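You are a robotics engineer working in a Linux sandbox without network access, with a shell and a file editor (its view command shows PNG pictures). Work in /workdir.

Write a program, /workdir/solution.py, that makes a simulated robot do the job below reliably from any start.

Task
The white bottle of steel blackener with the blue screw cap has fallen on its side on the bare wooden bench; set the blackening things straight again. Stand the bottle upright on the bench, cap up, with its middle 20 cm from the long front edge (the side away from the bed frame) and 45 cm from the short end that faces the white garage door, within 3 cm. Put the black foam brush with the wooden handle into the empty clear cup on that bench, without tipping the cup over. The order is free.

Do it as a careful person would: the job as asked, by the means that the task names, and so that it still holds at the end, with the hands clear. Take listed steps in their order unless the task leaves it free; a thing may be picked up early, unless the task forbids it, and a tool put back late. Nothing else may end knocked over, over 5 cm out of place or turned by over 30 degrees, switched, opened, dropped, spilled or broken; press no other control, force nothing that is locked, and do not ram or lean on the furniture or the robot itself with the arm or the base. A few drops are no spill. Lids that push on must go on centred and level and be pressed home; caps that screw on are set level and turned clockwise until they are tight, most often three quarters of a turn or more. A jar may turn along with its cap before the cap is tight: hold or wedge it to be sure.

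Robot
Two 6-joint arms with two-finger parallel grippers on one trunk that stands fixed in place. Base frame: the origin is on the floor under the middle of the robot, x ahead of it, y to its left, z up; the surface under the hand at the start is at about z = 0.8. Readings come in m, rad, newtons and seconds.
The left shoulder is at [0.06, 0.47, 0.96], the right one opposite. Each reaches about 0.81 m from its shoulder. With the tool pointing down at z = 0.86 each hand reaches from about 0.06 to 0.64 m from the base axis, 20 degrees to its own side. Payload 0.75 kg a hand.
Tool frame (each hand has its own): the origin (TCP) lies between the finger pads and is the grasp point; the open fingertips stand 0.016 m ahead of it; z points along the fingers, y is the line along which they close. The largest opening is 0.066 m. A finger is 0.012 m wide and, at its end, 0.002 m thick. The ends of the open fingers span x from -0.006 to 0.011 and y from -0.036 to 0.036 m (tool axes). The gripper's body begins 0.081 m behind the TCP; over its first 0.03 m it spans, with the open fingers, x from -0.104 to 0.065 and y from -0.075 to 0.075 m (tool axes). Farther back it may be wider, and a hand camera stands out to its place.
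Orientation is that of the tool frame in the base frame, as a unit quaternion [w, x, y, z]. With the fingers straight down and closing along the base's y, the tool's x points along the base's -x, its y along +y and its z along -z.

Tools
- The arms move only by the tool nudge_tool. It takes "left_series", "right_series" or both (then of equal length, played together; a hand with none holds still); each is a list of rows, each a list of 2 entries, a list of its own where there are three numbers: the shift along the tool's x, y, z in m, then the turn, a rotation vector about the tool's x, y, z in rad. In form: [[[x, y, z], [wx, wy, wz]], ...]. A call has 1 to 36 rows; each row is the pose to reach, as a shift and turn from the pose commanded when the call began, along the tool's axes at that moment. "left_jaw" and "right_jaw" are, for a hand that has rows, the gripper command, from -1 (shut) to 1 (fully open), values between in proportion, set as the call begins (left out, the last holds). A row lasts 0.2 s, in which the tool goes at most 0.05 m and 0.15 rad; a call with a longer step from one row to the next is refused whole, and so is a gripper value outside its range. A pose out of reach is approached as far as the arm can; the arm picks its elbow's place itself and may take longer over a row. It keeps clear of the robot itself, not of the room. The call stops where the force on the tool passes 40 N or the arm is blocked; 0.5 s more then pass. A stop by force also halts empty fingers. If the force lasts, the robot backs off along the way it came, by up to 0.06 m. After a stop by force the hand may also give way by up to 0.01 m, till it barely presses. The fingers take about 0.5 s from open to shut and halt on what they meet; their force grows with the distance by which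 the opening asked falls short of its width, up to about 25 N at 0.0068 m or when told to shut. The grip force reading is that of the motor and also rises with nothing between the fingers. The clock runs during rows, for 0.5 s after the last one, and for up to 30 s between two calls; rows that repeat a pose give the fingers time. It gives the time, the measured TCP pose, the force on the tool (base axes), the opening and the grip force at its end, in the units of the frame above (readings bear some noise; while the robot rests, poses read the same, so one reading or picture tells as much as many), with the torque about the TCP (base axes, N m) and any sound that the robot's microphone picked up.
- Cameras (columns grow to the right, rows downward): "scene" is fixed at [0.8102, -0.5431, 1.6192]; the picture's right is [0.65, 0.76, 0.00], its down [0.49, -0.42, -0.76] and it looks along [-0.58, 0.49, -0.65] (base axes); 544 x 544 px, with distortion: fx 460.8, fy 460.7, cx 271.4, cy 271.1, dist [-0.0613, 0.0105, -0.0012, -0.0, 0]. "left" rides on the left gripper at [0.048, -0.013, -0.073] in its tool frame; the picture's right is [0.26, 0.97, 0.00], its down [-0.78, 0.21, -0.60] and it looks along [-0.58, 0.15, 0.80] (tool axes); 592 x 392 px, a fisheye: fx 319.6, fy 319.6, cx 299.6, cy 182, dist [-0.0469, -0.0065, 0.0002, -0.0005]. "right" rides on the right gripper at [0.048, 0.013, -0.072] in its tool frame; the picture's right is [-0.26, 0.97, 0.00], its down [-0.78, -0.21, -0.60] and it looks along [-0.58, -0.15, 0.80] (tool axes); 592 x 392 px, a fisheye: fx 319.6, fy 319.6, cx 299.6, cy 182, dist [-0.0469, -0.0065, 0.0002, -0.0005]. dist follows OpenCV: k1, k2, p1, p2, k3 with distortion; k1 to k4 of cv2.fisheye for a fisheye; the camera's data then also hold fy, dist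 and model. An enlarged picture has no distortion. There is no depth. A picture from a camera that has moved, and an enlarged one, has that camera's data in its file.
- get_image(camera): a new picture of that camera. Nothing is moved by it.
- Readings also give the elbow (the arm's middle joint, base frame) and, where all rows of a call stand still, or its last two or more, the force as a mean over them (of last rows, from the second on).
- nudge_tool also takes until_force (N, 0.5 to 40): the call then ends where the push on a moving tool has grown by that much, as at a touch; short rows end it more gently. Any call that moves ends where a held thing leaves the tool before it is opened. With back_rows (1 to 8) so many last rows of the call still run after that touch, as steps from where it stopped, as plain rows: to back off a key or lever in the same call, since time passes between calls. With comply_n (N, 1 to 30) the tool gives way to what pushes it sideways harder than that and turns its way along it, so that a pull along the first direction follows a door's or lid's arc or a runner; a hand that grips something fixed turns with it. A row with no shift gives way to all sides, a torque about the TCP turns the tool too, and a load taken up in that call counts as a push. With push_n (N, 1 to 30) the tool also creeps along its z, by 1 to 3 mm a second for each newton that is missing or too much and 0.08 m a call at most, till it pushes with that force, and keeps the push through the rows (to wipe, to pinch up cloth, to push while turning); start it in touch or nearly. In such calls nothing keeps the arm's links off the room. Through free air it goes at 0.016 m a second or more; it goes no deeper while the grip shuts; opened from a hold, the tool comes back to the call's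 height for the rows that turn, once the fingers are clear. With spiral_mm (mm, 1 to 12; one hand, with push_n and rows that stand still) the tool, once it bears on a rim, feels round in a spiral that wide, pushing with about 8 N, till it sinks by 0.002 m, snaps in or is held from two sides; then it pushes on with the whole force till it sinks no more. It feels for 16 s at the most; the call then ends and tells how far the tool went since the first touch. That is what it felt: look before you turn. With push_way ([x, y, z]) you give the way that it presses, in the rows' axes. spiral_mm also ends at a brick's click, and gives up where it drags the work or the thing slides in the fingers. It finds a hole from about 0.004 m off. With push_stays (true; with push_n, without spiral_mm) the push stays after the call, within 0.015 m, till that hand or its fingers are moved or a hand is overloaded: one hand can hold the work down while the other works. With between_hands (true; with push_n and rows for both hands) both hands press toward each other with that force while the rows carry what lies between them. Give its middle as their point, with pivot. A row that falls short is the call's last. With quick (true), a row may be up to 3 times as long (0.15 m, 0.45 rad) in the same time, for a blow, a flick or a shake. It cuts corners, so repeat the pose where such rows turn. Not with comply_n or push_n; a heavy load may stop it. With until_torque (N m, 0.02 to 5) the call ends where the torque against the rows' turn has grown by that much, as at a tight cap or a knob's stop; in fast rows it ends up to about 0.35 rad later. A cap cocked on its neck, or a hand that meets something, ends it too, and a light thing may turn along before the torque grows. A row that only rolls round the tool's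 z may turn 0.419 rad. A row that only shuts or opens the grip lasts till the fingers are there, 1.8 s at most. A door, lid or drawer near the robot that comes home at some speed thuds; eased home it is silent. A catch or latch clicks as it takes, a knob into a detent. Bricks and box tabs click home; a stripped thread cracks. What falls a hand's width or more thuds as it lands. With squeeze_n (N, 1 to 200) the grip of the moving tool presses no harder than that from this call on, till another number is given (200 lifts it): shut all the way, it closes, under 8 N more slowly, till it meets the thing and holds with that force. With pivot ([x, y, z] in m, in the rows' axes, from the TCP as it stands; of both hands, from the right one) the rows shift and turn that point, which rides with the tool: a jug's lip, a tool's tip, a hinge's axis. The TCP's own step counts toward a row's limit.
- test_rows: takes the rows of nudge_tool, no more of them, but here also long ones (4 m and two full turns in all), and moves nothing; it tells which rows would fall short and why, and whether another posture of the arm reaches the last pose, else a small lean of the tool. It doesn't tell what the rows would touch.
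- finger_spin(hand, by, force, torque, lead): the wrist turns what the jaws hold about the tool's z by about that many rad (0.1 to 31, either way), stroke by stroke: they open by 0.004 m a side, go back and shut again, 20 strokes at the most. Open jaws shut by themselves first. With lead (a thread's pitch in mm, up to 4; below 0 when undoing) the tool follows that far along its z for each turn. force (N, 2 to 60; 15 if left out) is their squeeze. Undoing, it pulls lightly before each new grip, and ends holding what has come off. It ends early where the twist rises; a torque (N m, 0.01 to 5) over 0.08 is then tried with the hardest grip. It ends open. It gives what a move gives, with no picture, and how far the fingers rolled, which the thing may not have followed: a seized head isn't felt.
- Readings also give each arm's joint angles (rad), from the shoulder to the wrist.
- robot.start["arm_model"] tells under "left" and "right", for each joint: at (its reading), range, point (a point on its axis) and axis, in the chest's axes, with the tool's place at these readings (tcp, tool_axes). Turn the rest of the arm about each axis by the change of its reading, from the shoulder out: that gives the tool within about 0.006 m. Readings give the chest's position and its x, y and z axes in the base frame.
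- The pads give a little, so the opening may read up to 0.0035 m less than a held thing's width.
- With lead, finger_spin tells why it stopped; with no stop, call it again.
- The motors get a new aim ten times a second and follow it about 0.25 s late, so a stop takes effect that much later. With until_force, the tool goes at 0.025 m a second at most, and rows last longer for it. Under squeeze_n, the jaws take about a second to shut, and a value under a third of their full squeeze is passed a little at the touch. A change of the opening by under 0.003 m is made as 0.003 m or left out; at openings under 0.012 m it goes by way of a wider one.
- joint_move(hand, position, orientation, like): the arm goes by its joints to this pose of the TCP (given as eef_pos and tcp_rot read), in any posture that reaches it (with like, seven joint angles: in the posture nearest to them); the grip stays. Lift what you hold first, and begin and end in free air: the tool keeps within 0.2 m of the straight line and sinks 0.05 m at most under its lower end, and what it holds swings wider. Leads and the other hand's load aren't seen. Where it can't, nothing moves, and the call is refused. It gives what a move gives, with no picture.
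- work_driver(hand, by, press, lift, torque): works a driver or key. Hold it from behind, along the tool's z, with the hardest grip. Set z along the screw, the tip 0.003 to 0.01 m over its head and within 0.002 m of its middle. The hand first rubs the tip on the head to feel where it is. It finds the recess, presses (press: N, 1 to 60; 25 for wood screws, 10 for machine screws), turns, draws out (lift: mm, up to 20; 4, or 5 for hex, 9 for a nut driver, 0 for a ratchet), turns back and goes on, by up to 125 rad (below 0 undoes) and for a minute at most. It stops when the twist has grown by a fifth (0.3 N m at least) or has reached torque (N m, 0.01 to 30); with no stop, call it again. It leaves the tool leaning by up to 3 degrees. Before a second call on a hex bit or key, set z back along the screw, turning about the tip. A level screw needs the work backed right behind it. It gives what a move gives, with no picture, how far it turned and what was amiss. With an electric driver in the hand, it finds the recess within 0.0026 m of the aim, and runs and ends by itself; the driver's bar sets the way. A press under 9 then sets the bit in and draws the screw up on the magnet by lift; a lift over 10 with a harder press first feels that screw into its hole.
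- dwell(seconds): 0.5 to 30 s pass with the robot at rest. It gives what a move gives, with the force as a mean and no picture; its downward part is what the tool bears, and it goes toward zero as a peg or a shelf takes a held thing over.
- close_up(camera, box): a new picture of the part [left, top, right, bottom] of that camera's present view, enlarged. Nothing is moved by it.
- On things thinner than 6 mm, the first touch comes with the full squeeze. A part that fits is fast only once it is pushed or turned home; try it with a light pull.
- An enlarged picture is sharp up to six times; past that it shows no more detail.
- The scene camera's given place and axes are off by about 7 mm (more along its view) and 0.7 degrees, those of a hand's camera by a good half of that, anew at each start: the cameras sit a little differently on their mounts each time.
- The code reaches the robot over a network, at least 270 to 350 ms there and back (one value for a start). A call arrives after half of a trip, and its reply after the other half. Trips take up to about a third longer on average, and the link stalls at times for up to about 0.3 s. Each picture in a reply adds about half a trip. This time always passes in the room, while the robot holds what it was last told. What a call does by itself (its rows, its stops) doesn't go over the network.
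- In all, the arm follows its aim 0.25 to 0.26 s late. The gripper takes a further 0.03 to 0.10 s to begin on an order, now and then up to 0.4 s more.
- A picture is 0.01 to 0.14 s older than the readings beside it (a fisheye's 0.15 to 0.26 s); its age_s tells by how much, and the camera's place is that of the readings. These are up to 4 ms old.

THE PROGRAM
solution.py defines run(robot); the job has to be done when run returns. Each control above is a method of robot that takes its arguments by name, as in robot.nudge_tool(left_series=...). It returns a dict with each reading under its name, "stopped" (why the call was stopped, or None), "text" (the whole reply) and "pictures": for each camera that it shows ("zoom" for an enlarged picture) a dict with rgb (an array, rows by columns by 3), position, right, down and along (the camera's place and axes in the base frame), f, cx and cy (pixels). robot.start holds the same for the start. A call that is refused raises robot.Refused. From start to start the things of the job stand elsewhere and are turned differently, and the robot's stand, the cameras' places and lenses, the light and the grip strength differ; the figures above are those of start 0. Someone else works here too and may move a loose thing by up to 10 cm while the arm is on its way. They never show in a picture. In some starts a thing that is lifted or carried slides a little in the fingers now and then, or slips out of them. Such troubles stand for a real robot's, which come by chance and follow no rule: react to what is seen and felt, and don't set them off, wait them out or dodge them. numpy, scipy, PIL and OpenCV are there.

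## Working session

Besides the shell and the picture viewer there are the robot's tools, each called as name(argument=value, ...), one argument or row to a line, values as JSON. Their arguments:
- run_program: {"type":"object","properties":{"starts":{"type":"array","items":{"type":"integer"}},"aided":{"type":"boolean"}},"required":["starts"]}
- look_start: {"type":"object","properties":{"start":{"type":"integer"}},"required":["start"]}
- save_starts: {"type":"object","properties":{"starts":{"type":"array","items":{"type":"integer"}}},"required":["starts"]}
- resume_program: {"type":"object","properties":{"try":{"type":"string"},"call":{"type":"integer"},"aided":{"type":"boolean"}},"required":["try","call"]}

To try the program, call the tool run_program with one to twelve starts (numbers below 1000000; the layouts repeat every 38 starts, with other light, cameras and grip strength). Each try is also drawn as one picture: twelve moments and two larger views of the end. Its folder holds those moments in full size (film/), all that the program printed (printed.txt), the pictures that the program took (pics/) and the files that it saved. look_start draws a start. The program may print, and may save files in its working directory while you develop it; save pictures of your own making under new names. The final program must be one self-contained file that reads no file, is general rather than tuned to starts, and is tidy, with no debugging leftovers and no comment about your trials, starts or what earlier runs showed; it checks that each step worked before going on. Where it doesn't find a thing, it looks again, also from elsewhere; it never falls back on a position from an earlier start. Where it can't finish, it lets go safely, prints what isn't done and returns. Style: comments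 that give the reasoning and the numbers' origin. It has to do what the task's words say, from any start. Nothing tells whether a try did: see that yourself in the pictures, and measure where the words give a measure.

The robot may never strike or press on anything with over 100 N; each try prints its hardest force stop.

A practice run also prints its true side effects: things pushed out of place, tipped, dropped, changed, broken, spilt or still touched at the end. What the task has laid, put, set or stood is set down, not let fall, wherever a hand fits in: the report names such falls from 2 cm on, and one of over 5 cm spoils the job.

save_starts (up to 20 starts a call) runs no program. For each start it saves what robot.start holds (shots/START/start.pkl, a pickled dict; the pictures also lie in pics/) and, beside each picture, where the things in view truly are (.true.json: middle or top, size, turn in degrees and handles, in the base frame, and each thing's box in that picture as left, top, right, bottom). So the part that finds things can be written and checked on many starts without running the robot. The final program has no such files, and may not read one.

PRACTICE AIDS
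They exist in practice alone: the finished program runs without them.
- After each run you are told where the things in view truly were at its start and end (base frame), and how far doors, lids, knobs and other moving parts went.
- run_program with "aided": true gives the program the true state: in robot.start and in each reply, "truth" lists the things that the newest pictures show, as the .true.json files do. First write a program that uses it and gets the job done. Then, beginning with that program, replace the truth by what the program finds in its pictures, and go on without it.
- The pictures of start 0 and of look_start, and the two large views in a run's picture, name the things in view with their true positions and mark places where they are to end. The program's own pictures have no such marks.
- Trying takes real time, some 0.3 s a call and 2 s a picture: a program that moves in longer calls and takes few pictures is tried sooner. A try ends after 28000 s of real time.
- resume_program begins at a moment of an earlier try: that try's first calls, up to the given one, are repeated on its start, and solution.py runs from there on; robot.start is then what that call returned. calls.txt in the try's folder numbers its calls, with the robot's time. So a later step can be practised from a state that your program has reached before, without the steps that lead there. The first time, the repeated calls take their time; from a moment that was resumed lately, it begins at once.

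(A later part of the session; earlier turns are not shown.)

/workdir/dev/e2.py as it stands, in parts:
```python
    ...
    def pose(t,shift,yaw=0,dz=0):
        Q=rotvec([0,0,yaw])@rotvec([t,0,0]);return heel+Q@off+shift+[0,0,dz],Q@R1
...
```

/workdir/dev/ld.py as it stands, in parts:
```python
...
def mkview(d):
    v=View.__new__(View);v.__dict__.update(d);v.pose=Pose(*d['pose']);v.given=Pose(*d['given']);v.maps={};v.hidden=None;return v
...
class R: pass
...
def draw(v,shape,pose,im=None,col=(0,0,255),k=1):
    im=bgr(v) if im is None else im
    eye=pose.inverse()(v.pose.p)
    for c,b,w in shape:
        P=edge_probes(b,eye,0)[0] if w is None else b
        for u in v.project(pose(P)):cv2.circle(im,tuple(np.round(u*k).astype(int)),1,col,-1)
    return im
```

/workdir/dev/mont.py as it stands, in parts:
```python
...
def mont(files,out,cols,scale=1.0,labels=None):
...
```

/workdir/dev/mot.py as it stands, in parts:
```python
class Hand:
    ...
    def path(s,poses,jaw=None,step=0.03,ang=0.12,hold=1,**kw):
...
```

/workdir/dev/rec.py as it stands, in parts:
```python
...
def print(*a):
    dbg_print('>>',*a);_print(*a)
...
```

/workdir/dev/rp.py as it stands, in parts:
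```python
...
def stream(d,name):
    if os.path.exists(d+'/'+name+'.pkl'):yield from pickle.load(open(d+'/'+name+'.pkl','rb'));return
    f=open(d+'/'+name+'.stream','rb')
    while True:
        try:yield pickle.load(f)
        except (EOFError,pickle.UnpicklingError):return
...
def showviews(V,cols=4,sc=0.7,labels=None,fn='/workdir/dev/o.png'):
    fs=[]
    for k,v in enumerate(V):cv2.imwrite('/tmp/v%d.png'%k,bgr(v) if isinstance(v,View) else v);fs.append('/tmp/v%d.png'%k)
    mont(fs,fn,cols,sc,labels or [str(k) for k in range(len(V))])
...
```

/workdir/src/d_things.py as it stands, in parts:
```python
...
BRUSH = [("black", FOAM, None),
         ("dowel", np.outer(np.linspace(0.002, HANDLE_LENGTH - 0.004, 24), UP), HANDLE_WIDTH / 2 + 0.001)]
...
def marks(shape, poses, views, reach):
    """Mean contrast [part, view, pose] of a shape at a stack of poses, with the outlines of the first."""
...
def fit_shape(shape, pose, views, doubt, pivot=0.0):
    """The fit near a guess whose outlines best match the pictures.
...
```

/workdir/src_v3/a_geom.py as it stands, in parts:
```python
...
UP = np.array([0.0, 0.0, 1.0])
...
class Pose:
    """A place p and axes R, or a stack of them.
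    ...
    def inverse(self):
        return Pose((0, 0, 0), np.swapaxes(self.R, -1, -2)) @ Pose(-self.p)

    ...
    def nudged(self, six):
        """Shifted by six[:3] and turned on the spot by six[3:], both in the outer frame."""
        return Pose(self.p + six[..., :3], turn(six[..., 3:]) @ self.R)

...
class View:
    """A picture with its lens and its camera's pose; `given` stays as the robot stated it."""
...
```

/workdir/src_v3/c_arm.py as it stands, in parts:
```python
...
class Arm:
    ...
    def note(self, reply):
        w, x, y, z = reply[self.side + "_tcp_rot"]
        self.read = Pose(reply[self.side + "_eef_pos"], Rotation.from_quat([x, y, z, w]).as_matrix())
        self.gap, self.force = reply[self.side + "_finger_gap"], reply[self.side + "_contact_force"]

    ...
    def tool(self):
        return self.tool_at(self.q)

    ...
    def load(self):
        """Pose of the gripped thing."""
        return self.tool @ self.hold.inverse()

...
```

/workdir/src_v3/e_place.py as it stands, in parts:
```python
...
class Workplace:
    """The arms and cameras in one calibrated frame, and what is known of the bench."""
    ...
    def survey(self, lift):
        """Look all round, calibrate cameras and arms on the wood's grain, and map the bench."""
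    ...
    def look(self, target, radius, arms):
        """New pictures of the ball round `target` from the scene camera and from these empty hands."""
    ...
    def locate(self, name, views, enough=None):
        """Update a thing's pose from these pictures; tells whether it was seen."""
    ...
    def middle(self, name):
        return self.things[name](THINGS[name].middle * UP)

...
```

```bash
cd /workdir && ls runs/027_start7006 runs/028_start7006 2>/dev/null; cat runs/*_start7006/printed.txt; cut -c1-200 runs/*_start7006/calls.txt | sed -n 1,220p; sed -n 50,66p src/e_place.py
```

```text
runs/028_start7006:
calls.txt
film
film.png
pics
printed.txt
solution.py
Setback: the robot stopped: stopped in row 3 (right hand): the force on the tool passed its limit at 40 N (the readings are from after the stop); the commanded pose is now the measured one
Done: the bottle stands on its place and the brush is in the cup.
1 2.3 s nudge_tool
2 2.6 s close_up
3 3.0 s close_up
4 3.5 s close_up
5 4.0 s get_image
6 4.4 s get_image
7 7.2 s nudge_tool
8 7.4 s get_image
9 7.9 s get_image
10 11.2 s nudge_tool
11 11.5 s get_image
12 12.0 s get_image
13 14.9 s nudge_tool
14 15.2 s get_image
15 15.7 s get_image
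16 22.0 s nudge_tool
17 22.3 s get_image
18 22.7 s get_image
19 59.9 s nudge_tool
20 64.4 s nudge_tool
21 64.7 s close_up
22 65.1 s get_image
23 66.3 s get_image
24 76.1 s nudge_tool
25 78.9 s nudge_tool
26 84.2 s nudge_tool
27 84.5 s close_up
28 84.9 s get_image
29 90.5 s nudge_tool
30 90.8 s close_up
31 91.2 s get_image
32 93.9 s nudge_tool
33 95.5 s nudge_tool
34 95.8 s close_up
35 96.2 s get_image
36 99.2 s nudge_tool
37 99.5 s close_up
38 99.9 s get_image
39 102.7 s nudge_tool
40 103.0 s close_up
41 103.5 s get_image
42 106.0 s nudge_tool
43 106.3 s close_up
44 106.8 s get_image
45 109.5 s nudge_tool
46 115.9 s nudge_tool
47 116.2 s close_up
48 116.7 s get_image
49 118.0 s close_up
50 120.3 s nudge_tool
51 121.7 s nudge_tool
52 122.0 s close_up
53 122.5 s get_image
54 123.8 s close_up
55 126.8 s nudge_tool
56 128.6 s nudge_tool
57 130.6 s nudge_tool
58 133.6 s nudge_tool
59 142.1 s nudge_tool
60 145.9 s nudge_tool
61 146.2 s close_up
62 146.7 s get_image
63 148.0 s get_image
64 155.7 s nudge_tool
65 157.5 s nudge_tool
66 163.0 s nudge_tool
67 171.0 s nudge_tool
68 174.6 s nudge_tool
69 174.9 s close_up
70 175.3 s get_image
71 177.2 s get_image
72 183.6 s nudge_tool
73 192.2 s nudge_tool
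74 195.0 s nudge_tool
75 195.3 s close_up
76 195.7 s get_image
77 197.5 s close_up
78 198.1 s get_image
79 202.9 s nudge_tool
80 209.2 s nudge_tool
81 209.5 s close_up
82 209.9 s get_image
83 213.6 s nudge_tool
84 213.9 s close_up
85 214.3 s get_image
86 217.1 s nudge_tool
87 218.7 s nudge_tool
88 219.0 s close_up
89 219.4 s get_image
90 222.9 s nudge_tool
91 223.2 s close_up
92 223.7 s get_image
93 226.6 s nudge_tool
94 226.8 s close_up
95 227.3 s get_image
96 230.1 s nudge_tool
97 230.4 s close_up
98 230.8 s get_image
99 234.2 s nudge_tool
100 236.2 s nudge_tool
101 241.7 s nudge_tool
102 243.1 s nudge_tool
103 243.4 s close_up
104 243.8 s get_image
105 245.3 s close_up
106 248.3 s nudge_tool
107 249.5 s nudge_tool
108 252.3 s nudge_tool
109 254.1 s nudge_tool
110 256.1 s nudge_tool
111 257.9 s nudge_tool
112 260.0 s nudge_tool
113 267.3 s nudge_tool
114 267.6 s close_up
115 268.1 s get_image
116 269.6 s close_up
117 270.1 s get_image
118 281.2 s nudge_tool
119 284.1 s nudge_tool
120 284.4 s close_up
121 284.8 s get_image
122 286.2 s get_image
123 287.8 s close_up
124 294.2 s nudge_tool
125 297.3 s nudge_tool
126 297.6 s close_up
127 298.0 s get_image
128 299.4 s get_image
129 310.3 s nudge_tool
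130 313.5 s nudge_tool
        return self.arms[arm is self.arms[0]]

    @staticmethod
    def posture(arm, look, lift=0.0):
        place, way, azimuth = look
        mirror = np.array([1, arm.sign, 1])
        return arm.angles(Pose(mirror * place + lift * UP, frame(mirror * way, mirror * heading(np.radians(azimuth)))))

    def close_up(self, camera, view, target, radius):
        """An enlarged picture of the ball round `target`, placed like `view`; None if it isn't in sight."""
        size, pixel = np.array(view.rgb.shape[1::-1]) - 1, view.project(target)
        if not view.contains(pixel):
            return None
        half = int(np.clip(radius * view.f[0] / np.linalg.norm(target - view.pose.p), 45, size.min() // 2))
        middle = np.clip(pixel, half, size - half).astype(int)
        zoom = picture(self.robot, camera, np.r_[middle - half, middle + half]).placed(view.pose)
        if view.hidden is not None:
```

View /workdir/runs/028_start7006/film.png

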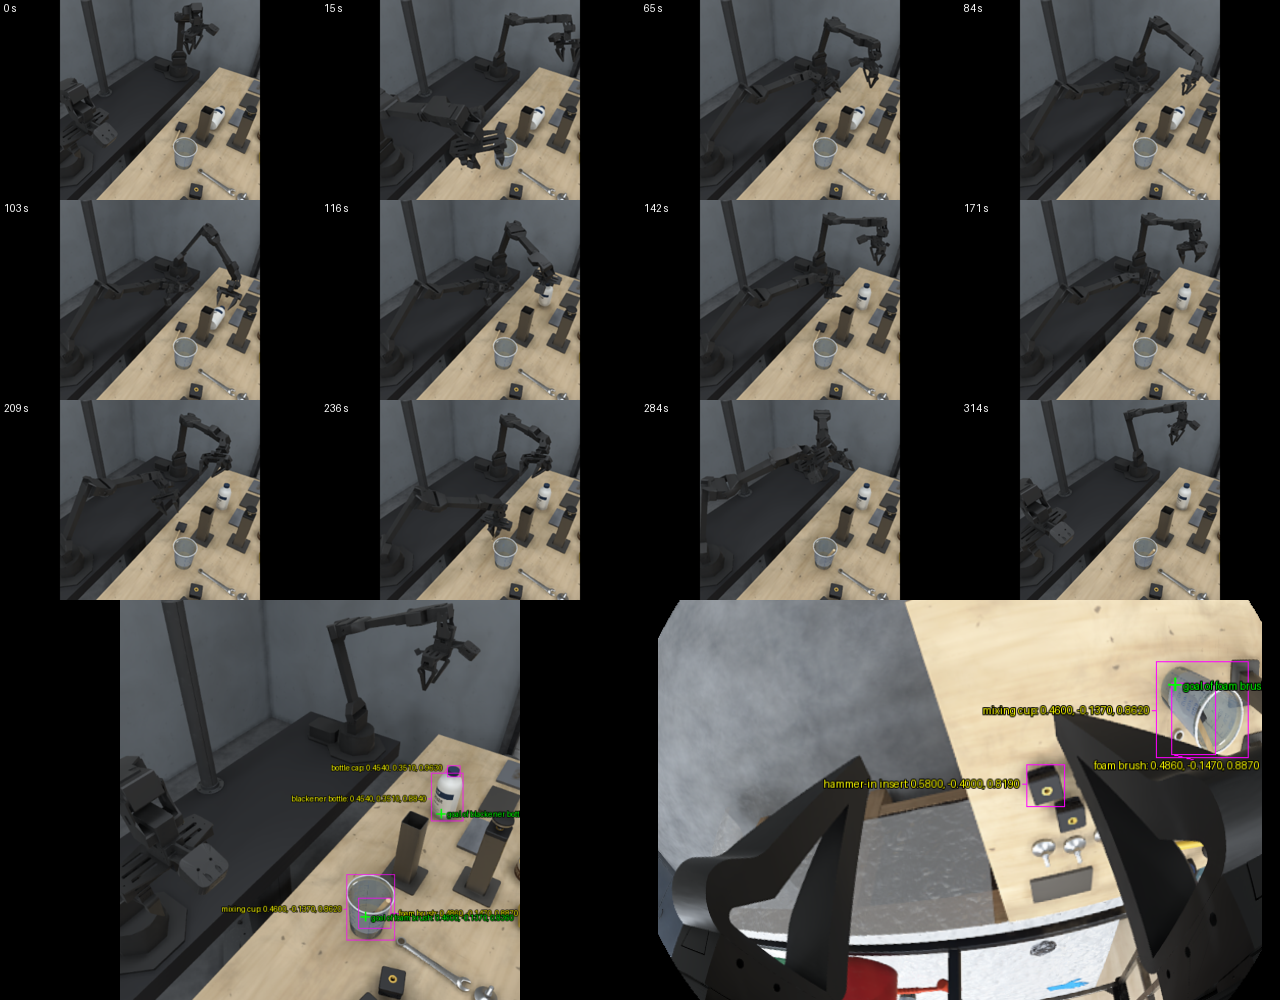

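```bash
cd /workdir && ls runs/028_start7006/pics | grep png | tr '\n' ' '; ls runs/028_start7006/film; cat dev/mont.py
```

```text
000_left.png 000_right.png 000_scene.png 002_zoom.png 003_zoom.png 004_zoom.png 005_left.png 006_right.png 009_left.png 010_right.png 012_left.png 013_right.png 016_left.png 017_right.png 020_left.png 021_right.png 025_zoom.png 026_left.png 028_right.png 034_zoom.png 035_left.png 038_zoom.png 039_left.png 042_zoom.png 044_left.png 046_zoom.png 047_left.png 050_zoom.png 051_left.png 053_zoom.png 054_left.png 059_zoom.png 060_right.png 061_zoom.png 064_zoom.png 065_right.png 067_zoom.png 076_zoom.png 077_left.png 078_right.png 086_zoom.png 087_left.png 088_right.png 094_zoom.png 095_left.png 096_zoom.png 097_right.png 101_zoom.png 102_right.png 104_zoom.png 105_right.png 108_zoom.png 109_right.png 112_zoom.png 113_right.png 115_zoom.png 116_right.png 118_zoom.png 119_right.png 125_zoom.png 126_left.png 127_zoom.png 138_zoom.png 139_left.png 140_zoom.png 141_right.png 145_zoom.png 146_left.png 147_right.png 148_zoom.png 151_zoom.png 152_left.png 153_right.png 00_0s.png
01_15s.png
02_65s.png
03_84s.png
04_103s.png
05_116s.png
06_142s.png
07_171s.png
08_209s.png
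09_236s.png
10_284s.png
11_314s.png
import sys,cv2,numpy as np
def mont(files,out,cols,scale=1.0,labels=None):
    ims=[cv2.imread(f) if isinstance(f,str) else f for f in files]
    ims=[cv2.resize(i,None,fx=scale,fy=scale,interpolation=cv2.INTER_AREA if scale<1 else cv2.INTER_CUBIC) for i in ims]
    h=max(i.shape[0] for i in ims);w=max(i.shape[1] for i in ims)
    rows=(len(ims)+cols-1)//cols
    M=np.zeros((rows*h,cols*w,3),np.uint8)
    for k,i in enumerate(ims):
        r,c=divmod(k,cols);M[r*h:r*h+i.shape[0],c*w:c*w+i.shape[1]]=i
        if labels: cv2.putText(M,str(labels[k]),(c*w+5,r*h+20),0,0.6,(0,255,255),2)
    cv2.imwrite(out,M)
```

```bash
cd /workdir && cat > solution.py <<'EOF'
import pickle
def run(robot):
    s=robot.start
    print(s.get('text','')[:1800])
    print({k:v for k,v in s.items() if k not in('pictures','text','arm_model','truth')})
    out=[robot.get_image(camera=c) for c in('scene','left','right')]
    for t in out[0].get('truth') or []:
        if t['name'] in('blackener bottle','foam brush','mixing cup'):print(t)
    pickle.dump((s,out),open('state.pkl','wb'))
EOF
```

```text
(no output)
```

resume_program(
  try="runs/028_start7006",
  call=108,
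  aided=true,
)

```text
start 7006: the program ran to its end; ended at 254 s after 3 calls; force stops 1, the hardest at 40 N; side effects: foam brush is still touched; picture: runs/032_start7006/film.png
truly, at the start (base frame, m): blackener bottle middle [0.473, 0.217, 0.835], turned 1.0 degrees; bare bench top top [0.655, 0.135, 0.8], turned -90.0 degrees; foam brush middle [0.35, -0.001, 0.808], turned 102.0 degrees; mixing cup middle [0.46, -0.137, 0.862], turned -178.0 degrees; levelling foot middle [0.64, 0.13, 1.017], turned -90.0 degrees; steel centre leg middle [0.465, 0.055, 0.9], turned -90.0 degrees; bottle cap middle [0.473, 0.296, 0.835], turned 1.0 degrees; hammer-in insert middle [0.64, 0.13, 0.991], turned -90.0 degrees; hammer-in insert middle [0.58, -0.4, 0.819], turned -83.0 degrees
truly, at the end (base frame, m): blackener bottle middle [0.454, 0.351, 0.884], turned -77.0 degrees; bare bench top top [0.655, 0.135, 0.8], turned -90.0 degrees; foam brush middle [0.474, -0.145, 0.892], turned 138.0 degrees; mixing cup middle [0.46, -0.137, 0.862], turned -178.0 degrees; hammer-in insert middle [0.58, -0.24, 0.819], turned -70.0 degrees; 14 mm spanner middle [0.63, -0.14, 0.804], turned -5.0 degrees; steel centre leg middle [0.465, 0.055, 0.9], turned -90.0 degrees; hammer-in insert middle [0.57, -0.32, 0.819], turned -102.0 degrees; levelling foot middle [0.64, 0.13, 1.017], turned -90.0 degrees; hammer-in insert middle [0.655, -0.28, 0.819], turned -115.0 degrees; hammer-in insert middle [0.64, 0.13, 0.991], turned -90.0 degrees; hammer-in insert middle [0.58, -0.4, 0.819], turned -83.0 degrees; bottle cap middle [0.454, 0.351, 0.963], turned -77.0 degrees; hammer-in insert middle [0.66, -0.36, 0.819], turned -86.0 degrees; levelling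 foot middle [0.755, -0.151, 0.827], turned -90.0 degrees; levelling foot middle [0.767, -0.217, 0.827], turned -90.0 degrees
t: 252.3
left_eef_pos: [0.4149, 0.1149, 1.1507]
left_tcp_rot: [-0.272, -0.457, 0.739, -0.413]
left_contact_force: [-2.1, 0.8, 0.7]
left_wrist_torque: [0.05, -0.03, -0.01]
left_finger_gap: 0.0655
left_gripper_force: 0.0
left_joint angles: [0.471, 0.15, 0.0, 1.403, 0.984, 1.203, 1.388]
left_elbow: [0.1529, 0.4231, 1.2481]
right_eef_pos: [0.4737, -0.1587, 0.9353]
right_tcp_rot: [0.15, 0.761, -0.236, 0.585]
right_contact_force: [2.0, 3.0, 5.8]
right_wrist_torque: [-0.16, -0.01, -0.36]
right_finger_gap: 0.0086
right_gripper_force: 33.4
right_joint angles: [1.025, 0.675, 0.0, 1.491, -1.339, 1.428, -0.942]
right_elbow: [0.1809, -0.2702, 1.1568]
right joints allow a turn about the tool's z of: [4.014, -2.094]
chest position: [-0.0, -0.0001, 0.9597]
chest axes: [[1.0, 0.0, 0.0], [0.0, 1.0, 0.0], [0.0, 0.0, 1.0]]
stops so far: 1, the hardest at 40 N
{'stopped': None, 't': 252.3, 'left_eef_pos': [0.4149, 0.1149, 1.1507], 'left_tcp_rot': [-0.272, -0.457, 0.739, -0.413], 'left_contact_force': [-2.1, 0.8, 0.7], 'left_wrist_torque': [0.05, -0.03, -0.01], 'left_finger_gap': 0.0655, 'left_gripper_force': 0.0, 'left_joint angles': [0.471, 0.15, 0.0, 1.403, 0.984, 1.203, 1.388], 'left_elbow': [0.1529, 0.4231, 1.2481], 'right_eef_pos': [0.4737, -0.1587, 0.9353], 'right_tcp_rot': [0.15, 0.761, -0.236, 0.585], 'right_contact_force': [2.0, 3.0, 5.8], 'right_wrist_torque': [-0.16, -0.01, -0.36], 'right_finger_gap': 0.0086, 'right_gripper_force': 33.4, 'right_joint angles': [1.025, 0.675, 0.0, 1.491, -1.339, 1.428, -0.942], 'right_elbow': [0.1809, -0.2702, 1.1568], "right joints allow a turn about the tool's z of": [4.014, -2.094], 'chest position': [-0.0, -0.0001, 0.9597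], 'chest axes': [[1.0, 0.0, 0.0], [0.0, 1.0, 0.0], [0.0, 0.0, 1.0]], 'stops so far': '1, the hardest at 40 N'}
{'name': 'blackener bottle', 'centre': [0.454, 0.351, 0.884], 'size': [0.072, 0.072, 0.168], 'yaw': -77.0, 'tilt': 0, 'foot_top_z': [0.8, 0.968]}
{'name': 'foam brush', 'centre': [0.474, -0.145, 0.892], 'size': [0.175, 0.05, 0.016], 'yaw': 137.0, 'tilt': 78, 'foot_top_z': [0.804, 0.98]}
{'name': 'mixing cup', 'centre': [0.46, -0.137, 0.862], 'size': [0.101, 0.098, 0.124], 'yaw': -178.0, 'tilt': 0, 'foot_top_z': [0.8, 0.924]}
```

resume_program(
  try="runs/028_start7006",
  call=66,
  aided=true,
)

```text
start 7006: the program ran to its end; ended at 164 s after 3 calls; force stops 1, the hardest at 40 N; side effects: none; picture: runs/033_start7006/film.png
truly, at the start (base frame, m): blackener bottle middle [0.473, 0.217, 0.835], turned 1.0 degrees; bare bench top top [0.655, 0.135, 0.8], turned -90.0 degrees; foam brush middle [0.35, -0.001, 0.808], turned 102.0 degrees; mixing cup middle [0.46, -0.137, 0.862], turned -178.0 degrees; levelling foot middle [0.64, 0.13, 1.017], turned -90.0 degrees; steel centre leg middle [0.465, 0.055, 0.9], turned -90.0 degrees; bottle cap middle [0.473, 0.296, 0.835], turned 1.0 degrees; hammer-in insert middle [0.64, 0.13, 0.991], turned -90.0 degrees; hammer-in insert middle [0.58, -0.4, 0.819], turned -83.0 degrees
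truly, at the end (base frame, m): blackener bottle middle [0.454, 0.351, 0.884], turned -77.0 degrees; bare bench top top [0.655, 0.135, 0.8], turned -90.0 degrees; foam brush middle [0.35, -0.001, 0.808], turned 102.0 degrees; mixing cup middle [0.46, -0.137, 0.862], turned -178.0 degrees; bottle cap middle [0.454, 0.351, 0.963], turned -77.0 degrees; steel centre leg middle [0.465, 0.055, 0.9], turned -90.0 degrees; levelling foot middle [0.64, 0.13, 1.017], turned -90.0 degrees; hammer-in insert middle [0.64, 0.13, 0.991], turned -90.0 degrees; steel centre leg middle [0.64, 0.13, 0.9], turned -90.0 degrees; steel sample plate middle [0.59, 0.31, 0.805], turned -90.0 degrees; blackened steel plate middle [0.59, 0.5, 0.805], turned -90.0 degrees; paste wax tin middle [0.75, 0.25, 0.821], turned -80.0 degrees; wax tin lid middle [0.76, 0.35, 0.805], turned -90.0 degrees
t: 163.0
left_eef_pos: [0.4353, 0.3572, 1.1181]
left_tcp_rot: [-0.007, 0.436, 0.899, 0.045]
left_contact_force: [0.4, -1.2, 7.3]
left_wrist_torque: [0.25, 0.35, 0.03]
left_finger_gap: 0.0655
left_gripper_force: 0.0
left_joint angles: [0.339, 0.138, 0.0, 1.204, -0.094, 1.803, -0.586]
left_elbow: [0.1539, 0.4371, 1.2491]
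right_eef_pos: [0.3854, 0.1762, 1.0637]
right_tcp_rot: [-0.174, 0.576, 0.656, 0.456]
right_contact_force: [-10.1, -19.5, -2.9]
right_wrist_torque: [-0.26, 0.13, 0.09]
right_finger_gap: 0.0659
right_gripper_force: 0.1
right_joint angles: [1.07, 0.806, 0.0, 0.62, 0.192, 0.709, 2.431]
right_elbow: [0.1839, -0.2442, 1.1248]
left joints allow a turn about the tool's z of: [2.443, -3.491]
chest position: [-0.0, -0.0001, 0.9597]
chest axes: [[1.0, 0.0, 0.0], [0.0, 1.0, 0.0], [0.0, 0.0, 1.0]]
stops so far: 1, the hardest at 40 N
{'stopped': None, 't': 163.0, 'left_eef_pos': [0.4353, 0.3572, 1.1181], 'left_tcp_rot': [-0.007, 0.436, 0.899, 0.045], 'left_contact_force': [0.4, -1.2, 7.3], 'left_wrist_torque': [0.25, 0.35, 0.03], 'left_finger_gap': 0.0655, 'left_gripper_force': 0.0, 'left_joint angles': [0.339, 0.138, 0.0, 1.204, -0.094, 1.803, -0.586], 'left_elbow': [0.1539, 0.4371, 1.2491], 'right_eef_pos': [0.3854, 0.1762, 1.0637], 'right_tcp_rot': [-0.174, 0.576, 0.656, 0.456], 'right_contact_force': [-10.1, -19.5, -2.9], 'right_wrist_torque': [-0.26, 0.13, 0.09], 'right_finger_gap': 0.0659, 'right_gripper_force': 0.1, 'right_joint angles': [1.07, 0.806, 0.0, 0.62, 0.192, 0.709, 2.431], 'right_elbow': [0.1839, -0.2442, 1.1248], "left joints allow a turn about the tool's z of": [2.443, -3.491], 'chest position': [-0.0, -0.0001, 0.9597], 'chest axes': [[1.0, 0.0, 0.0], [0.0, 1.0, 0.0], [0.0, 0.0, 1.0]], 'stops so far': '1, the hardest at 40 N'}
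{'name': 'blackener bottle', 'centre': [0.454, 0.351, 0.884], 'size': [0.072, 0.072, 0.168], 'yaw': -77.0, 'tilt': 0, 'foot_top_z': [0.8, 0.968]}
{'name': 'foam brush', 'centre': [0.35, -0.001, 0.808], 'size': [0.175, 0.05, 0.016], 'yaw': 102.0, 'tilt': 0, 'foot_top_z': [0.8, 0.816]}
{'name': 'mixing cup', 'centre': [0.46, -0.137, 0.862], 'size': [0.101, 0.098, 0.124], 'yaw': -178.0, 'tilt': 0, 'foot_top_z': [0.8, 0.924]}
```

resume_program(
  try="runs/028_start7006",
  call=65,
  aided=true,
)

```text
start 7006: the program ran to its end; ended at 159 s after 3 calls; force stops 1, the hardest at 40 N; side effects: none; picture: runs/034_start7006/film.png
truly, at the start (base frame, m): blackener bottle middle [0.473, 0.217, 0.835], turned 1.0 degrees; bare bench top top [0.655, 0.135, 0.8], turned -90.0 degrees; foam brush middle [0.35, -0.001, 0.808], turned 102.0 degrees; mixing cup middle [0.46, -0.137, 0.862], turned -178.0 degrees; levelling foot middle [0.64, 0.13, 1.017], turned -90.0 degrees; steel centre leg middle [0.465, 0.055, 0.9], turned -90.0 degrees; bottle cap middle [0.473, 0.296, 0.835], turned 1.0 degrees; hammer-in insert middle [0.64, 0.13, 0.991], turned -90.0 degrees; hammer-in insert middle [0.58, -0.4, 0.819], turned -83.0 degrees
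truly, at the end (base frame, m): blackener bottle middle [0.454, 0.351, 0.884], turned -77.0 degrees; bare bench top top [0.655, 0.135, 0.8], turned -90.0 degrees; foam brush middle [0.35, -0.001, 0.808], turned 102.0 degrees; mixing cup middle [0.46, -0.137, 0.862], turned -178.0 degrees; bottle cap middle [0.454, 0.351, 0.963], turned -77.0 degrees; steel centre leg middle [0.465, 0.055, 0.9], turned -90.0 degrees; levelling foot middle [0.64, 0.13, 1.017], turned -90.0 degrees; hammer-in insert middle [0.64, 0.13, 0.991], turned -90.0 degrees; steel centre leg middle [0.64, 0.13, 0.9], turned -90.0 degrees; steel sample plate middle [0.59, 0.31, 0.805], turned -90.0 degrees; paste wax tin middle [0.75, 0.25, 0.821], turned -80.0 degrees
nt angles: [1.606, 0.417, 0.0, 1.616, -1.0, 1.319, -0.387]
left_elbow: [0.0539, 0.2941, 1.2101]
right_eef_pos: [0.3863, 0.1739, 1.0643]
right_tcp_rot: [-0.173, 0.576, 0.657, 0.454]
right_contact_force: [-15.5, -27.1, -7.4]
right_wrist_torque: [-0.28, 0.11, 0.03]
right_finger_gap: 0.0659
right_gripper_force: 0.1
right_joint angles: [1.066, 0.799, 0.0, 0.625, 0.192, 0.714, 2.428]
right_elbow: [0.1839, -0.2452, 1.1258]
right joints allow a turn about the tool's z of: [0.524, -5.411]
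chest position: [-0.0, -0.0001, 0.9597]
chest axes: [[1.0, -0.0001, 0.0], [0.0001, 1.0, -0.0001], [0.0, 0.0001, 1.0]]
stops so far: 1, the hardest at 40 N
stopped in row 3 (right hand): the force on the tool passed its limit at 40 N (the readings are from after the stop); the commanded pose is now the measured one
{'stopped': 'stopped in row 3 (right hand): the force on the tool passed its limit at 40 N (the readings are from after the stop); the commanded pose is now the measured one', 't': 157.5, 'left_eef_pos': [0.2077, 0.0222, 0.9606], 'left_tcp_rot': [0.181, 0.824, 0.334, 0.421], 'left_contact_force': [-0.3, 5.8, -0.9], 'left_wrist_torque': [-0.12, -0.08, -0.17], 'left_finger_gap': 0.0655, 'left_gripper_force': 0.0, 'left_joint angles': [1.606, 0.417, 0.0, 1.616, -1.0, 1.319, -0.387], 'left_elbow': [0.0539, 0.2941, 1.2101], 'right_eef_pos': [0.3863, 0.1739, 1.0643], 'right_tcp_rot': [-0.173, 0.576, 0.657, 0.454], 'right_contact_force': [-15.5, -27.1, -7.4], 'right_wrist_torque': [-0.28, 0.11, 0.03], 'right_finger_gap': 0.0659, 'right_gripper_force': 0.1, 'right_joint angles': [1.066, 0.799, 0.0, 0.625, 0.192, 0.714, 2.428], 'right_elbow': [0.1839, -0.2452, 1.1258], "right joints allow a turn about the tool's z of": [0.524, -5.411], 'chest position': [-0.0, -0.0001, 0.9597], 'chest axes': [[1.0, -0.0001, 0.0], [0.0001, 1.0, -0.0001], [0.0, 0.0001, 1.0]], 'stops so far': '1, the hardest at 40 N', 'stopped in row 3 (right hand)': 'the force on the tool passed its limit at 40 N (the readings are from after the stop); the commanded pose is now the measured one'}
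{'name': 'blackener bottle', 'centre': [0.454, 0.351, 0.884], 'size': [0.072, 0.072, 0.168], 'yaw': -77.0, 'tilt': 0, 'foot_top_z': [0.8, 0.968]}
{'name': 'foam brush', 'centre': [0.35, -0.001, 0.808], 'size': [0.175, 0.05, 0.016], 'yaw': 102.0, 'tilt': 0, 'foot_top_z': [0.8, 0.816]}
{'name': 'mixing cup', 'centre': [0.46, -0.137, 0.862], 'size': [0.101, 0.098, 0.124], 'yaw': -178.0, 'tilt': 0, 'foot_top_z': [0.8, 0.924]}
```

resume_program(
  try="runs/028_start7006",
  call=64,
  aided=true,
)

```text
start 7006: the program ran to its end; ended at 157 s after 3 calls; force stops 0; side effects: none; picture: runs/035_start7006/film.png
truly, at the start (base frame, m): blackener bottle middle [0.473, 0.217, 0.835], turned 1.0 degrees; bare bench top top [0.655, 0.135, 0.8], turned -90.0 degrees; foam brush middle [0.35, -0.001, 0.808], turned 102.0 degrees; mixing cup middle [0.46, -0.137, 0.862], turned -178.0 degrees; levelling foot middle [0.64, 0.13, 1.017], turned -90.0 degrees; steel centre leg middle [0.465, 0.055, 0.9], turned -90.0 degrees; bottle cap middle [0.473, 0.296, 0.835], turned 1.0 degrees; hammer-in insert middle [0.64, 0.13, 0.991], turned -90.0 degrees; hammer-in insert middle [0.58, -0.4, 0.819], turned -83.0 degrees
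truly, at the end (base frame, m): blackener bottle middle [0.454, 0.351, 0.884], turned -77.0 degrees; bare bench top top [0.655, 0.135, 0.8], turned -90.0 degrees; foam brush middle [0.35, -0.001, 0.808], turned 102.0 degrees; mixing cup middle [0.46, -0.137, 0.862], turned -178.0 degrees; bottle cap middle [0.454, 0.351, 0.963], turned -77.0 degrees; steel centre leg middle [0.465, 0.055, 0.9], turned -90.0 degrees; levelling foot middle [0.64, 0.13, 1.017], turned -90.0 degrees; hammer-in insert middle [0.64, 0.13, 0.991], turned -90.0 degrees; steel centre leg middle [0.64, 0.13, 0.9], turned -90.0 degrees; steel sample plate middle [0.59, 0.31, 0.805], turned -90.0 degrees; blackened steel plate middle [0.59, 0.5, 0.805], turned -90.0 degrees; paste wax tin middle [0.75, 0.25, 0.821], turned -80.0 degrees
t: 155.7
left_eef_pos: [0.2075, 0.0219, 0.961]
left_tcp_rot: [0.182, 0.823, 0.335, 0.421]
left_contact_force: [-0.7, -1.2, 5.0]
left_wrist_torque: [-0.16, 0.24, -0.23]
left_finger_gap: 0.0655
left_gripper_force: 0.0
left_joint angles: [1.606, 0.417, 0.0, 1.614, -1.0, 1.319, -0.386]
left_elbow: [0.0539, 0.2941, 1.2101]
right_eef_pos: [0.3742, 0.1962, 1.0543]
right_tcp_rot: [-0.213, 0.598, 0.616, 0.467]
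right_contact_force: [-8.8, -16.6, -2.2]
right_wrist_torque: [0.13, -0.19, -0.03]
right_finger_gap: 0.0659
right_gripper_force: 0.1
right_joint angles: [1.1, 0.843, 0.0, 0.614, 0.194, 0.618, 2.548]
right_elbow: [0.1799, -0.2352, 1.1148]
left joints allow a turn about the tool's z of: [2.618, -3.316]
chest position: [-0.0, -0.0001, 0.9597]
chest axes: [[1.0, 0.0, 0.0], [0.0, 1.0, 0.0], [0.0, 0.0, 1.0]]
{'stopped': None, 't': 155.7, 'left_eef_pos': [0.2075, 0.0219, 0.961], 'left_tcp_rot': [0.182, 0.823, 0.335, 0.421], 'left_contact_force': [-0.7, -1.2, 5.0], 'left_wrist_torque': [-0.16, 0.24, -0.23], 'left_finger_gap': 0.0655, 'left_gripper_force': 0.0, 'left_joint angles': [1.606, 0.417, 0.0, 1.614, -1.0, 1.319, -0.386], 'left_elbow': [0.0539, 0.2941, 1.2101], 'right_eef_pos': [0.3742, 0.1962, 1.0543], 'right_tcp_rot': [-0.213, 0.598, 0.616, 0.467], 'right_contact_force': [-8.8, -16.6, -2.2], 'right_wrist_torque': [0.13, -0.19, -0.03], 'right_finger_gap': 0.0659, 'right_gripper_force': 0.1, 'right_joint angles': [1.1, 0.843, 0.0, 0.614, 0.194, 0.618, 2.548], 'right_elbow': [0.1799, -0.2352, 1.1148], "left joints allow a turn about the tool's z of": [2.618, -3.316], 'chest position': [-0.0, -0.0001, 0.9597], 'chest axes': [[1.0, 0.0, 0.0], [0.0, 1.0, 0.0], [0.0, 0.0, 1.0]]}
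{'name': 'blackener bottle', 'centre': [0.454, 0.351, 0.884], 'size': [0.072, 0.072, 0.168], 'yaw': -77.0, 'tilt': 0, 'foot_top_z': [0.8, 0.968]}
{'name': 'foam brush', 'centre': [0.35, -0.001, 0.808], 'size': [0.175, 0.05, 0.016], 'yaw': 102.0, 'tilt': 0, 'foot_top_z': [0.8, 0.816]}
{'name': 'mixing cup', 'centre': [0.46, -0.137, 0.862], 'size': [0.101, 0.098, 0.124], 'yaw': -178.0, 'tilt': 0, 'foot_top_z': [0.8, 0.924]}
```

```bash
cd /workdir && ls runs/034_start7006 runs/034_start7006/pics && python -c "
import sys;sys.path.insert(0,'dev')
from mont import mont
import glob
fs=sorted(glob.glob('runs/034_start7006/pics/*.png'))[-3:]
print(fs);mont(fs,'dev/o.png',3,0.9)"
```

```text
runs/034_start7006:
calls.txt
film
film.png
pics
printed.txt
solution.py
state.pkl

runs/034_start7006/pics:
083_scene.json
083_scene.png
084_left.json
084_left.png
085_right.json
085_right.png
['runs/034_start7006/pics/083_scene.png', 'runs/034_start7006/pics/084_left.png', 'runs/034_start7006/pics/085_right.png']
```

View /workdir/dev/o.png

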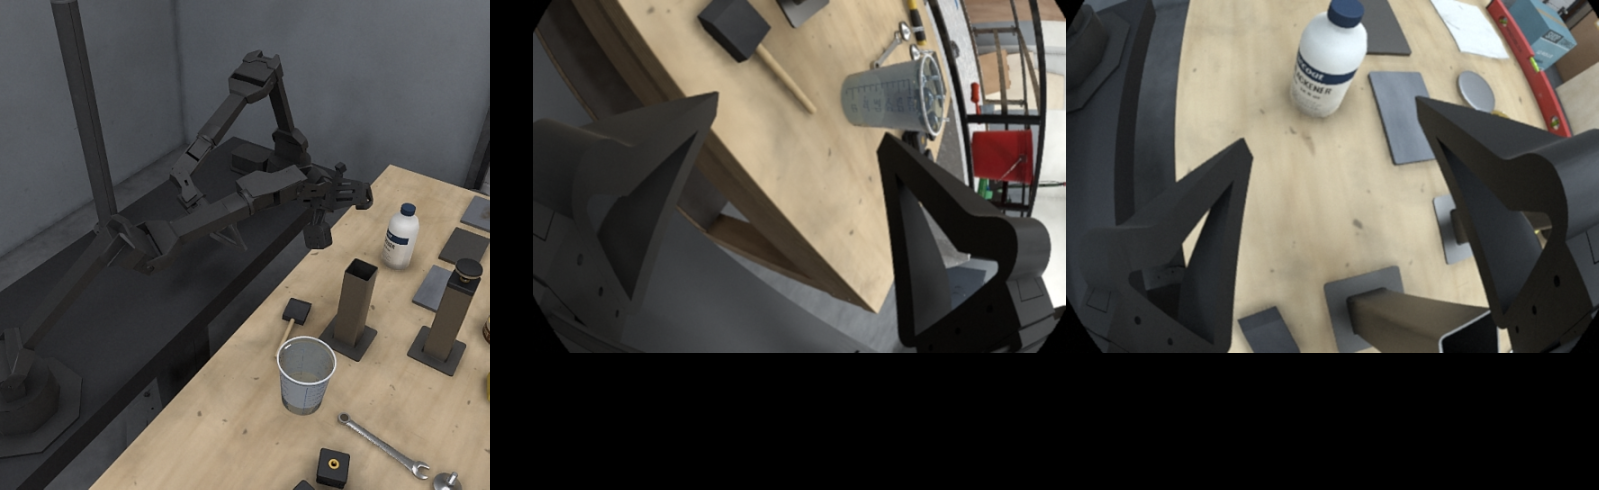

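```bash
cd /workdir && cp dev/final_v2.py solution.py && cat > dev/t_force.py <<'EOF'
exec(open('/workdir/dev/rp.py').read())
rows=[]
for d in sorted(glob.glob('/workdir/runs/*')):
    if not os.path.exists(d+'/log.stream'):continue
    for n,k,r in stream(d,'log'):
        if n!='nudge_tool':continue
        for s in('left','right'):
            if s+'_series' in k and r[s+'_eef_pos'][2]>1.02 and r[s+'_finger_gap']>0.06:
                q=r[s+'_joint angles'];rows.append((q[3],q[5],np.linalg.norm(r[s+'_contact_force'])))
a=np.array(rows);print(len(a))
for lo,hi in zip([0.3,0.5,0.7,0.9,1.1,1.4,1.8],[0.5,0.7,0.9,1.1,1.4,1.8,2.7]):
    m=(a[:,0]>=lo)&(a[:,0]<hi)
    if m.any():print(lo,hi,m.sum(),np.percentile(a[m,2],[50,90,100]).round(1))
EOF
timeout 500 python dev/t_force.py; cat runs/027_start7001/pics/153_left.json; cat runs/027_start7001/pics/154_zoom.json
```

```text
1154
0.5 0.7 18 [28.5 33.  34.4]
0.7 0.9 69 [20.7 31.  33.7]
0.9 1.1 164 [20.7 26.1 30.8]
1.1 1.4 467 [18.9 22.8 26. ]
1.4 1.8 410 [14.6 18.9 21.9]
1.8 2.7 26 [14.5 16.7 17. ]
{"position": [0.2896, -0.0138, 1.2533], "right": [-0.8733, -0.1815, -0.4523], "down": [-0.0778, 0.9681, -0.2383], "along": [0.481, -0.1729, -0.8595], "f": 319.6, "cx": 299.6, "cy": 182.0, "fy": 319.6, "dist": [-0.0469, -0.0065, 0.0002, -0.0005], "model": "fisheye", "age_s": 0.21}{"position": [0.2896, -0.0137, 1.2535], "right": [-0.8732, -0.1817, -0.4524], "down": [-0.0777, 0.968, -0.2387], "along": [0.4812, -0.1732, -0.8593], "f": 594.5, "cx": 349.1, "cy": 438.0, "age_s": 0.191}
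```

```bash
cd /workdir && cat > dev/rp_pics.py <<'EOF'
# rebuild calibrated views of a run from its pics/ folder
exec(open('/workdir/dev/rp.py').read())
def loadpic(fn):
    j=json.load(open(fn[:-4]+'.json'));j['rgb']=cv2.imread(fn)[...,::-1].copy();return j
class PicRobot:
    class Refused(Exception):pass
    def __init__(s,d,start):
        s.start=pickle.load(open('/workdir/shots/%d/start.pkl'%start,'rb'))
        s.files=[f for f in sorted(glob.glob(d+'/pics/*.png')) if not os.path.basename(f).startswith('000')];s.i=0
        s.mount={}
    def reading(s,side):
        f=next(f for f in s.files[s.i:] if f.endswith(side+'.png'))
        t=View(loadpic(f)).given@s.mount[side].inverse();x,y,z,w=Rotation.from_matrix(np.array(t.R)).as_quat()
        return {side+'_eef_pos':t.p,side+'_tcp_rot':[w,x,y,z],side+'_finger_gap':0.066,side+'_contact_force':[0,0,0]}
    def nudge_tool(s,**k):return dict(stopped=None,**s.reading('left'),**s.reading('right'))
    def get_image(s,camera):
        f=s.files[s.i];assert f.endswith(camera+'.png'),(f,camera);s.i+=1;return dict(pictures={camera:loadpic(f)})
    def close_up(s,camera,box):
        f=s.files[s.i];assert f.endswith('zoom.png'),f;s.i+=1;return dict(pictures={'zoom':loadpic(f)})
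    def goto(s,n):s.i=next(k for k,f in enumerate(s.files) if os.path.basename(f).startswith('%03d'%n))
def picworld(d,start):
    r=PicRobot(d,start);P=Workplace(r);r.mount={a.side:a.stated_mount for a in P.arms};P.survey(0.0);return P,r
EOF
cat > dev/t_7001.py <<'EOF'
exec(open('/workdir/dev/rp_pics.py').read())
P,r=picworld('/workdir/runs/027_start7001',7001)
L,Rr=P.arms
for n in (128,131,136,139,142,145):
    r.goto(n);Rr.note(r.reading('right'));Rr.gap=0.04 if n>131 else 0.066
    V=P.look(P.middle('brush'),0.15,[Rr]);P.locate('brush',V)
hold=P.things['brush'].inverse()@Rr.tool
print('hold',hold.p,hold.R)
s,_=pickle.load(open('/workdir/runs/029_start7001/state.pkl','rb'))
for a in P.arms:a.note(s)
r.goto(152);V=P.look(P.things['cup'].p+0.15*UP,0.17,[L])
Rr.hold=hold
pickle.dump(dict(views=[dict(rgb=v.rgb,f=v.f,c=v.c,k=v.k,fisheye=v.fisheye,pose=(v.pose.p,v.pose.R),given=(v.given.p,v.given.R),hidden=v.hidden) for v in V],tool=(Rr.tool.p,Rr.tool.R),load=(Rr.load.p,Rr.load.R),cup=P.things['cup'].p),open('/workdir/dev/c7001.pkl','wb'))
print(Rr.load(0.0875*UP),Rr.load.R[:,2])
showviews([draw(v,BRUSH,Rr.load) for v in V],3,0.9)
EOF
timeout 550 python dev/t_7001.py 2>&1 | tail -30
```

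```text
   placed [0, 1, 2, 3, 4, 5, 6, 7, 8, 9]
   bottle sure 0.64 (array([0.517, 0.149, 0.835]), array([ 0.02, -1.  ,  0.  ]))
   brush sure 0.72 (array([ 0.347, -0.211,  0.808]), array([0.25, 0.97, 0.  ]))
   cup sure 0.94 (array([ 0.513, -0.213,  0.8  ]), array([0., 0., 1.]))
   fix right (array([ 0.6,  0.3,  0.1,  0.5, -0.4,  2.1]), np.int64(75), 0.3)
   brush sure 0.57 (array([ 0.347, -0.211,  0.808]), array([0.25, 0.97, 0.  ]))
   fix right (array([ 1. ,  0.1,  0.8, -0.2,  1.1,  2.5]), np.int64(60), 0.6)
   brush sure 0.55 (array([ 0.345, -0.211,  0.808]), array([0.26, 0.97, 0.  ]))
   fix right (array([ 2.9, -0.4,  0.2,  2.7,  8.3,  4.7]), np.int64(88), 0.7)
   brush sure 0.55 (array([ 0.348, -0.213,  0.808]), array([0.24, 0.97, 0.  ]))
   fix right (array([ 2.8, -1. ,  0.2,  4. , 11. ,  6.1]), np.int64(71), 0.7)
   brush sure 0.53 (array([ 0.348, -0.212,  0.808]), array([0.24, 0.97, 0.  ]))
   fix right (array([ 2.4, -1.2,  1.1,  2.6, 14.8,  4.9]), np.int64(56), 0.9)
   brush sure 0.50 (array([ 0.344, -0.211,  0.808]), array([0.26, 0.96, 0.  ]))
   fix right (array([ 2.7,  0.3,  5.4, -5.3, 41.7, -1.3]), np.int64(34), 1.4)
   brush sure 0.12 (array([ 0.341, -0.211,  0.808]), array([0.28, 0.96, 0.  ]))
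hold [0.01  0.002 0.031] [[-0.253  0.003 -0.967]
 [ 0.016 -1.    -0.008]
 [-0.967 -0.018  0.253]]
   fix left (array([ 1.1, -0.1, -2.2, -0.7, -0. ,  1.8]), np.int64(198), 0.4)
[ 0.532 -0.215  1.046] [-0.214  0.015 -0.977]
```

View /workdir/dev/o.png

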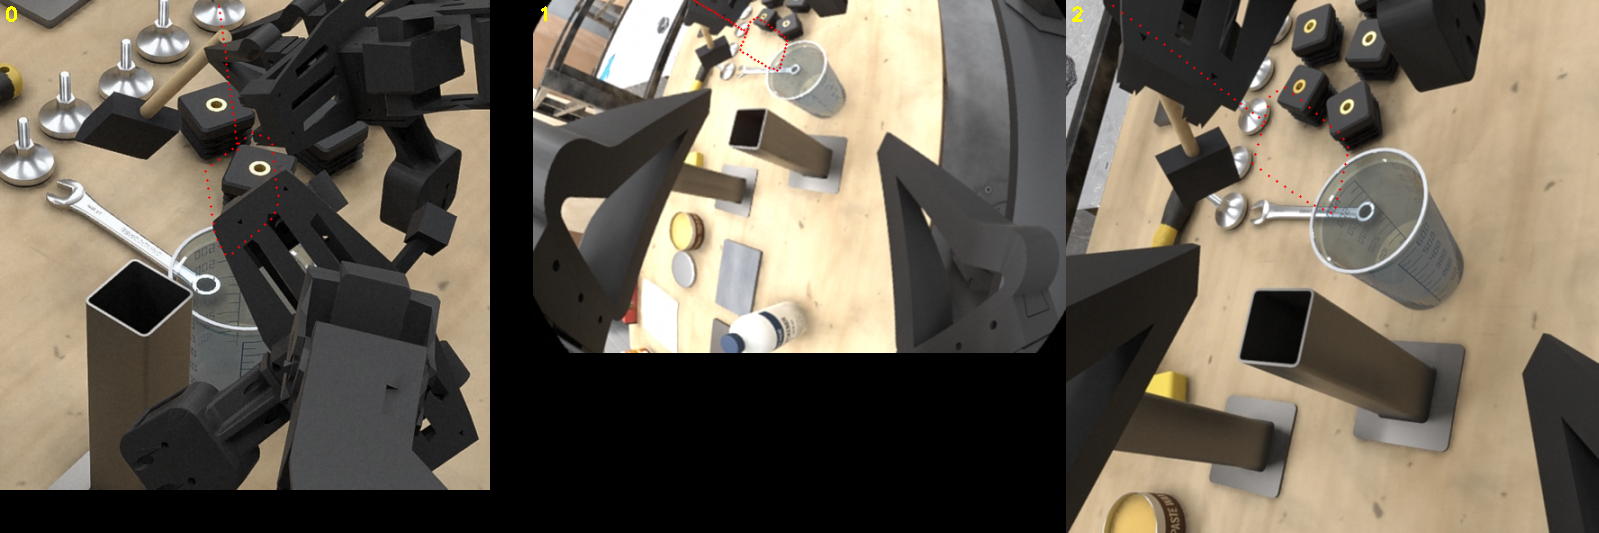

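```bash
cd /workdir && cat > dev/t_hand.py <<'EOF'
exec(open('/workdir/dev/rp.py').read())
def case7001():
    c=pickle.load(open('/workdir/dev/c7001.pkl','rb'));V=[]
    for x in c['views']:v=mkview(x);v.hidden=x['hidden'];V.append(v)
    return V,Pose(*c['tool']),Pose(*c['load'])
if __name__=='__main__':
    V,tool,load=case7001()
    at=load@Pose(0.03*UP);res=[]
    for a in np.arange(-1.3,1.31,0.06):
        for slid in (-0.012,0,0.012,0.024):
            g=at.nudged(np.r_[0,0,0,a*tool.R[:,1]])@Pose((slid-0.03)*UP)
            res.append((marks([BRUSH[0]],g[None],V,0.008).sum(),a,slid,g))
    res.sort(key=lambda r:-r[0])
    for s,a,slid,g in res[:6]:
        f=fit_shape([BRUSH[0]],g,V,np.r_[[0.004]*3,[0.05]*3],0.03)
        print('%.2f a %.2f slid %.3f'%(s,a,slid),f.marks.round(2),f.pose(0.0875*UP),f.pose.R[:,2],'tcp in brush',f.pose.inverse()(tool.p))
    f=fit_shape([BRUSH[0]],load,V,np.r_[[0.004]*3,[0.05]*3],0.03);print('old',f.marks,f.sure)
    for s,a,slid,g in [r for r in res if abs(r[1])<0.61][:3]:
        f2=fit_shape([BRUSH[0]],g,V,np.r_[[0.004]*3,[0.05]*3],0.03);print('narrow',a,slid,f2.marks,f2.sure)
    f=fit_shape([BRUSH[0]],res[0][3],V,np.r_[[0.004]*3,[0.05]*3],0.03)
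    showviews([draw(v,BRUSH,f.pose) for v in V],3,0.9)
EOF
python dev/t_hand.py; ls -d runs/*/views.stream | wc -l
```

```text
0.83 a 0.74 slid 0.024 [[0.28 0.24 0.38]] [ 0.581 -0.207  1.031] [ 0.53   0.03  -0.847] tcp in brush [ 0.002 -0.005  0.001]
0.80 a 0.74 slid 0.000 [[0.01 0.16 0.33]] [ 0.577 -0.21   1.058] [ 0.473  0.024 -0.881] tcp in brush [ 0.016 -0.004  0.027]
0.73 a 0.74 slid -0.012 [[0.09 0.14 0.32]] [ 0.566 -0.206  1.067] [ 0.467  0.062 -0.882] tcp in brush [ 0.011 -0.006  0.04 ]
0.59 a -0.40 slid 0.000 [[0.03 0.17 0.24]] [ 0.519 -0.22   1.056] [-0.524 -0.004 -0.852] tcp in brush [0.011 0.006 0.04 ]
0.55 a 0.68 slid 0.000 [[-0.01  0.18  0.36]] [ 0.575 -0.209  1.059] [ 0.489  0.003 -0.872] tcp in brush [ 0.014 -0.006  0.029]
0.54 a -0.34 slid 0.000 [[0.05 0.15 0.29]] [ 0.52  -0.224  1.051] [-0.493 -0.033 -0.869] tcp in brush [0.014 0.009 0.035]
old [[0.125 0.042 0.083]] 0.10813108384609223
narrow -0.39999999999999925 0 [[0.035 0.174 0.241]] 0.21397964954376222
narrow -0.3399999999999992 0 [[0.049 0.149 0.293]] 0.23560619950294495
narrow -0.39999999999999925 -0.012 [[0.056 0.144 0.227]] 0.19352659881114959
42
```

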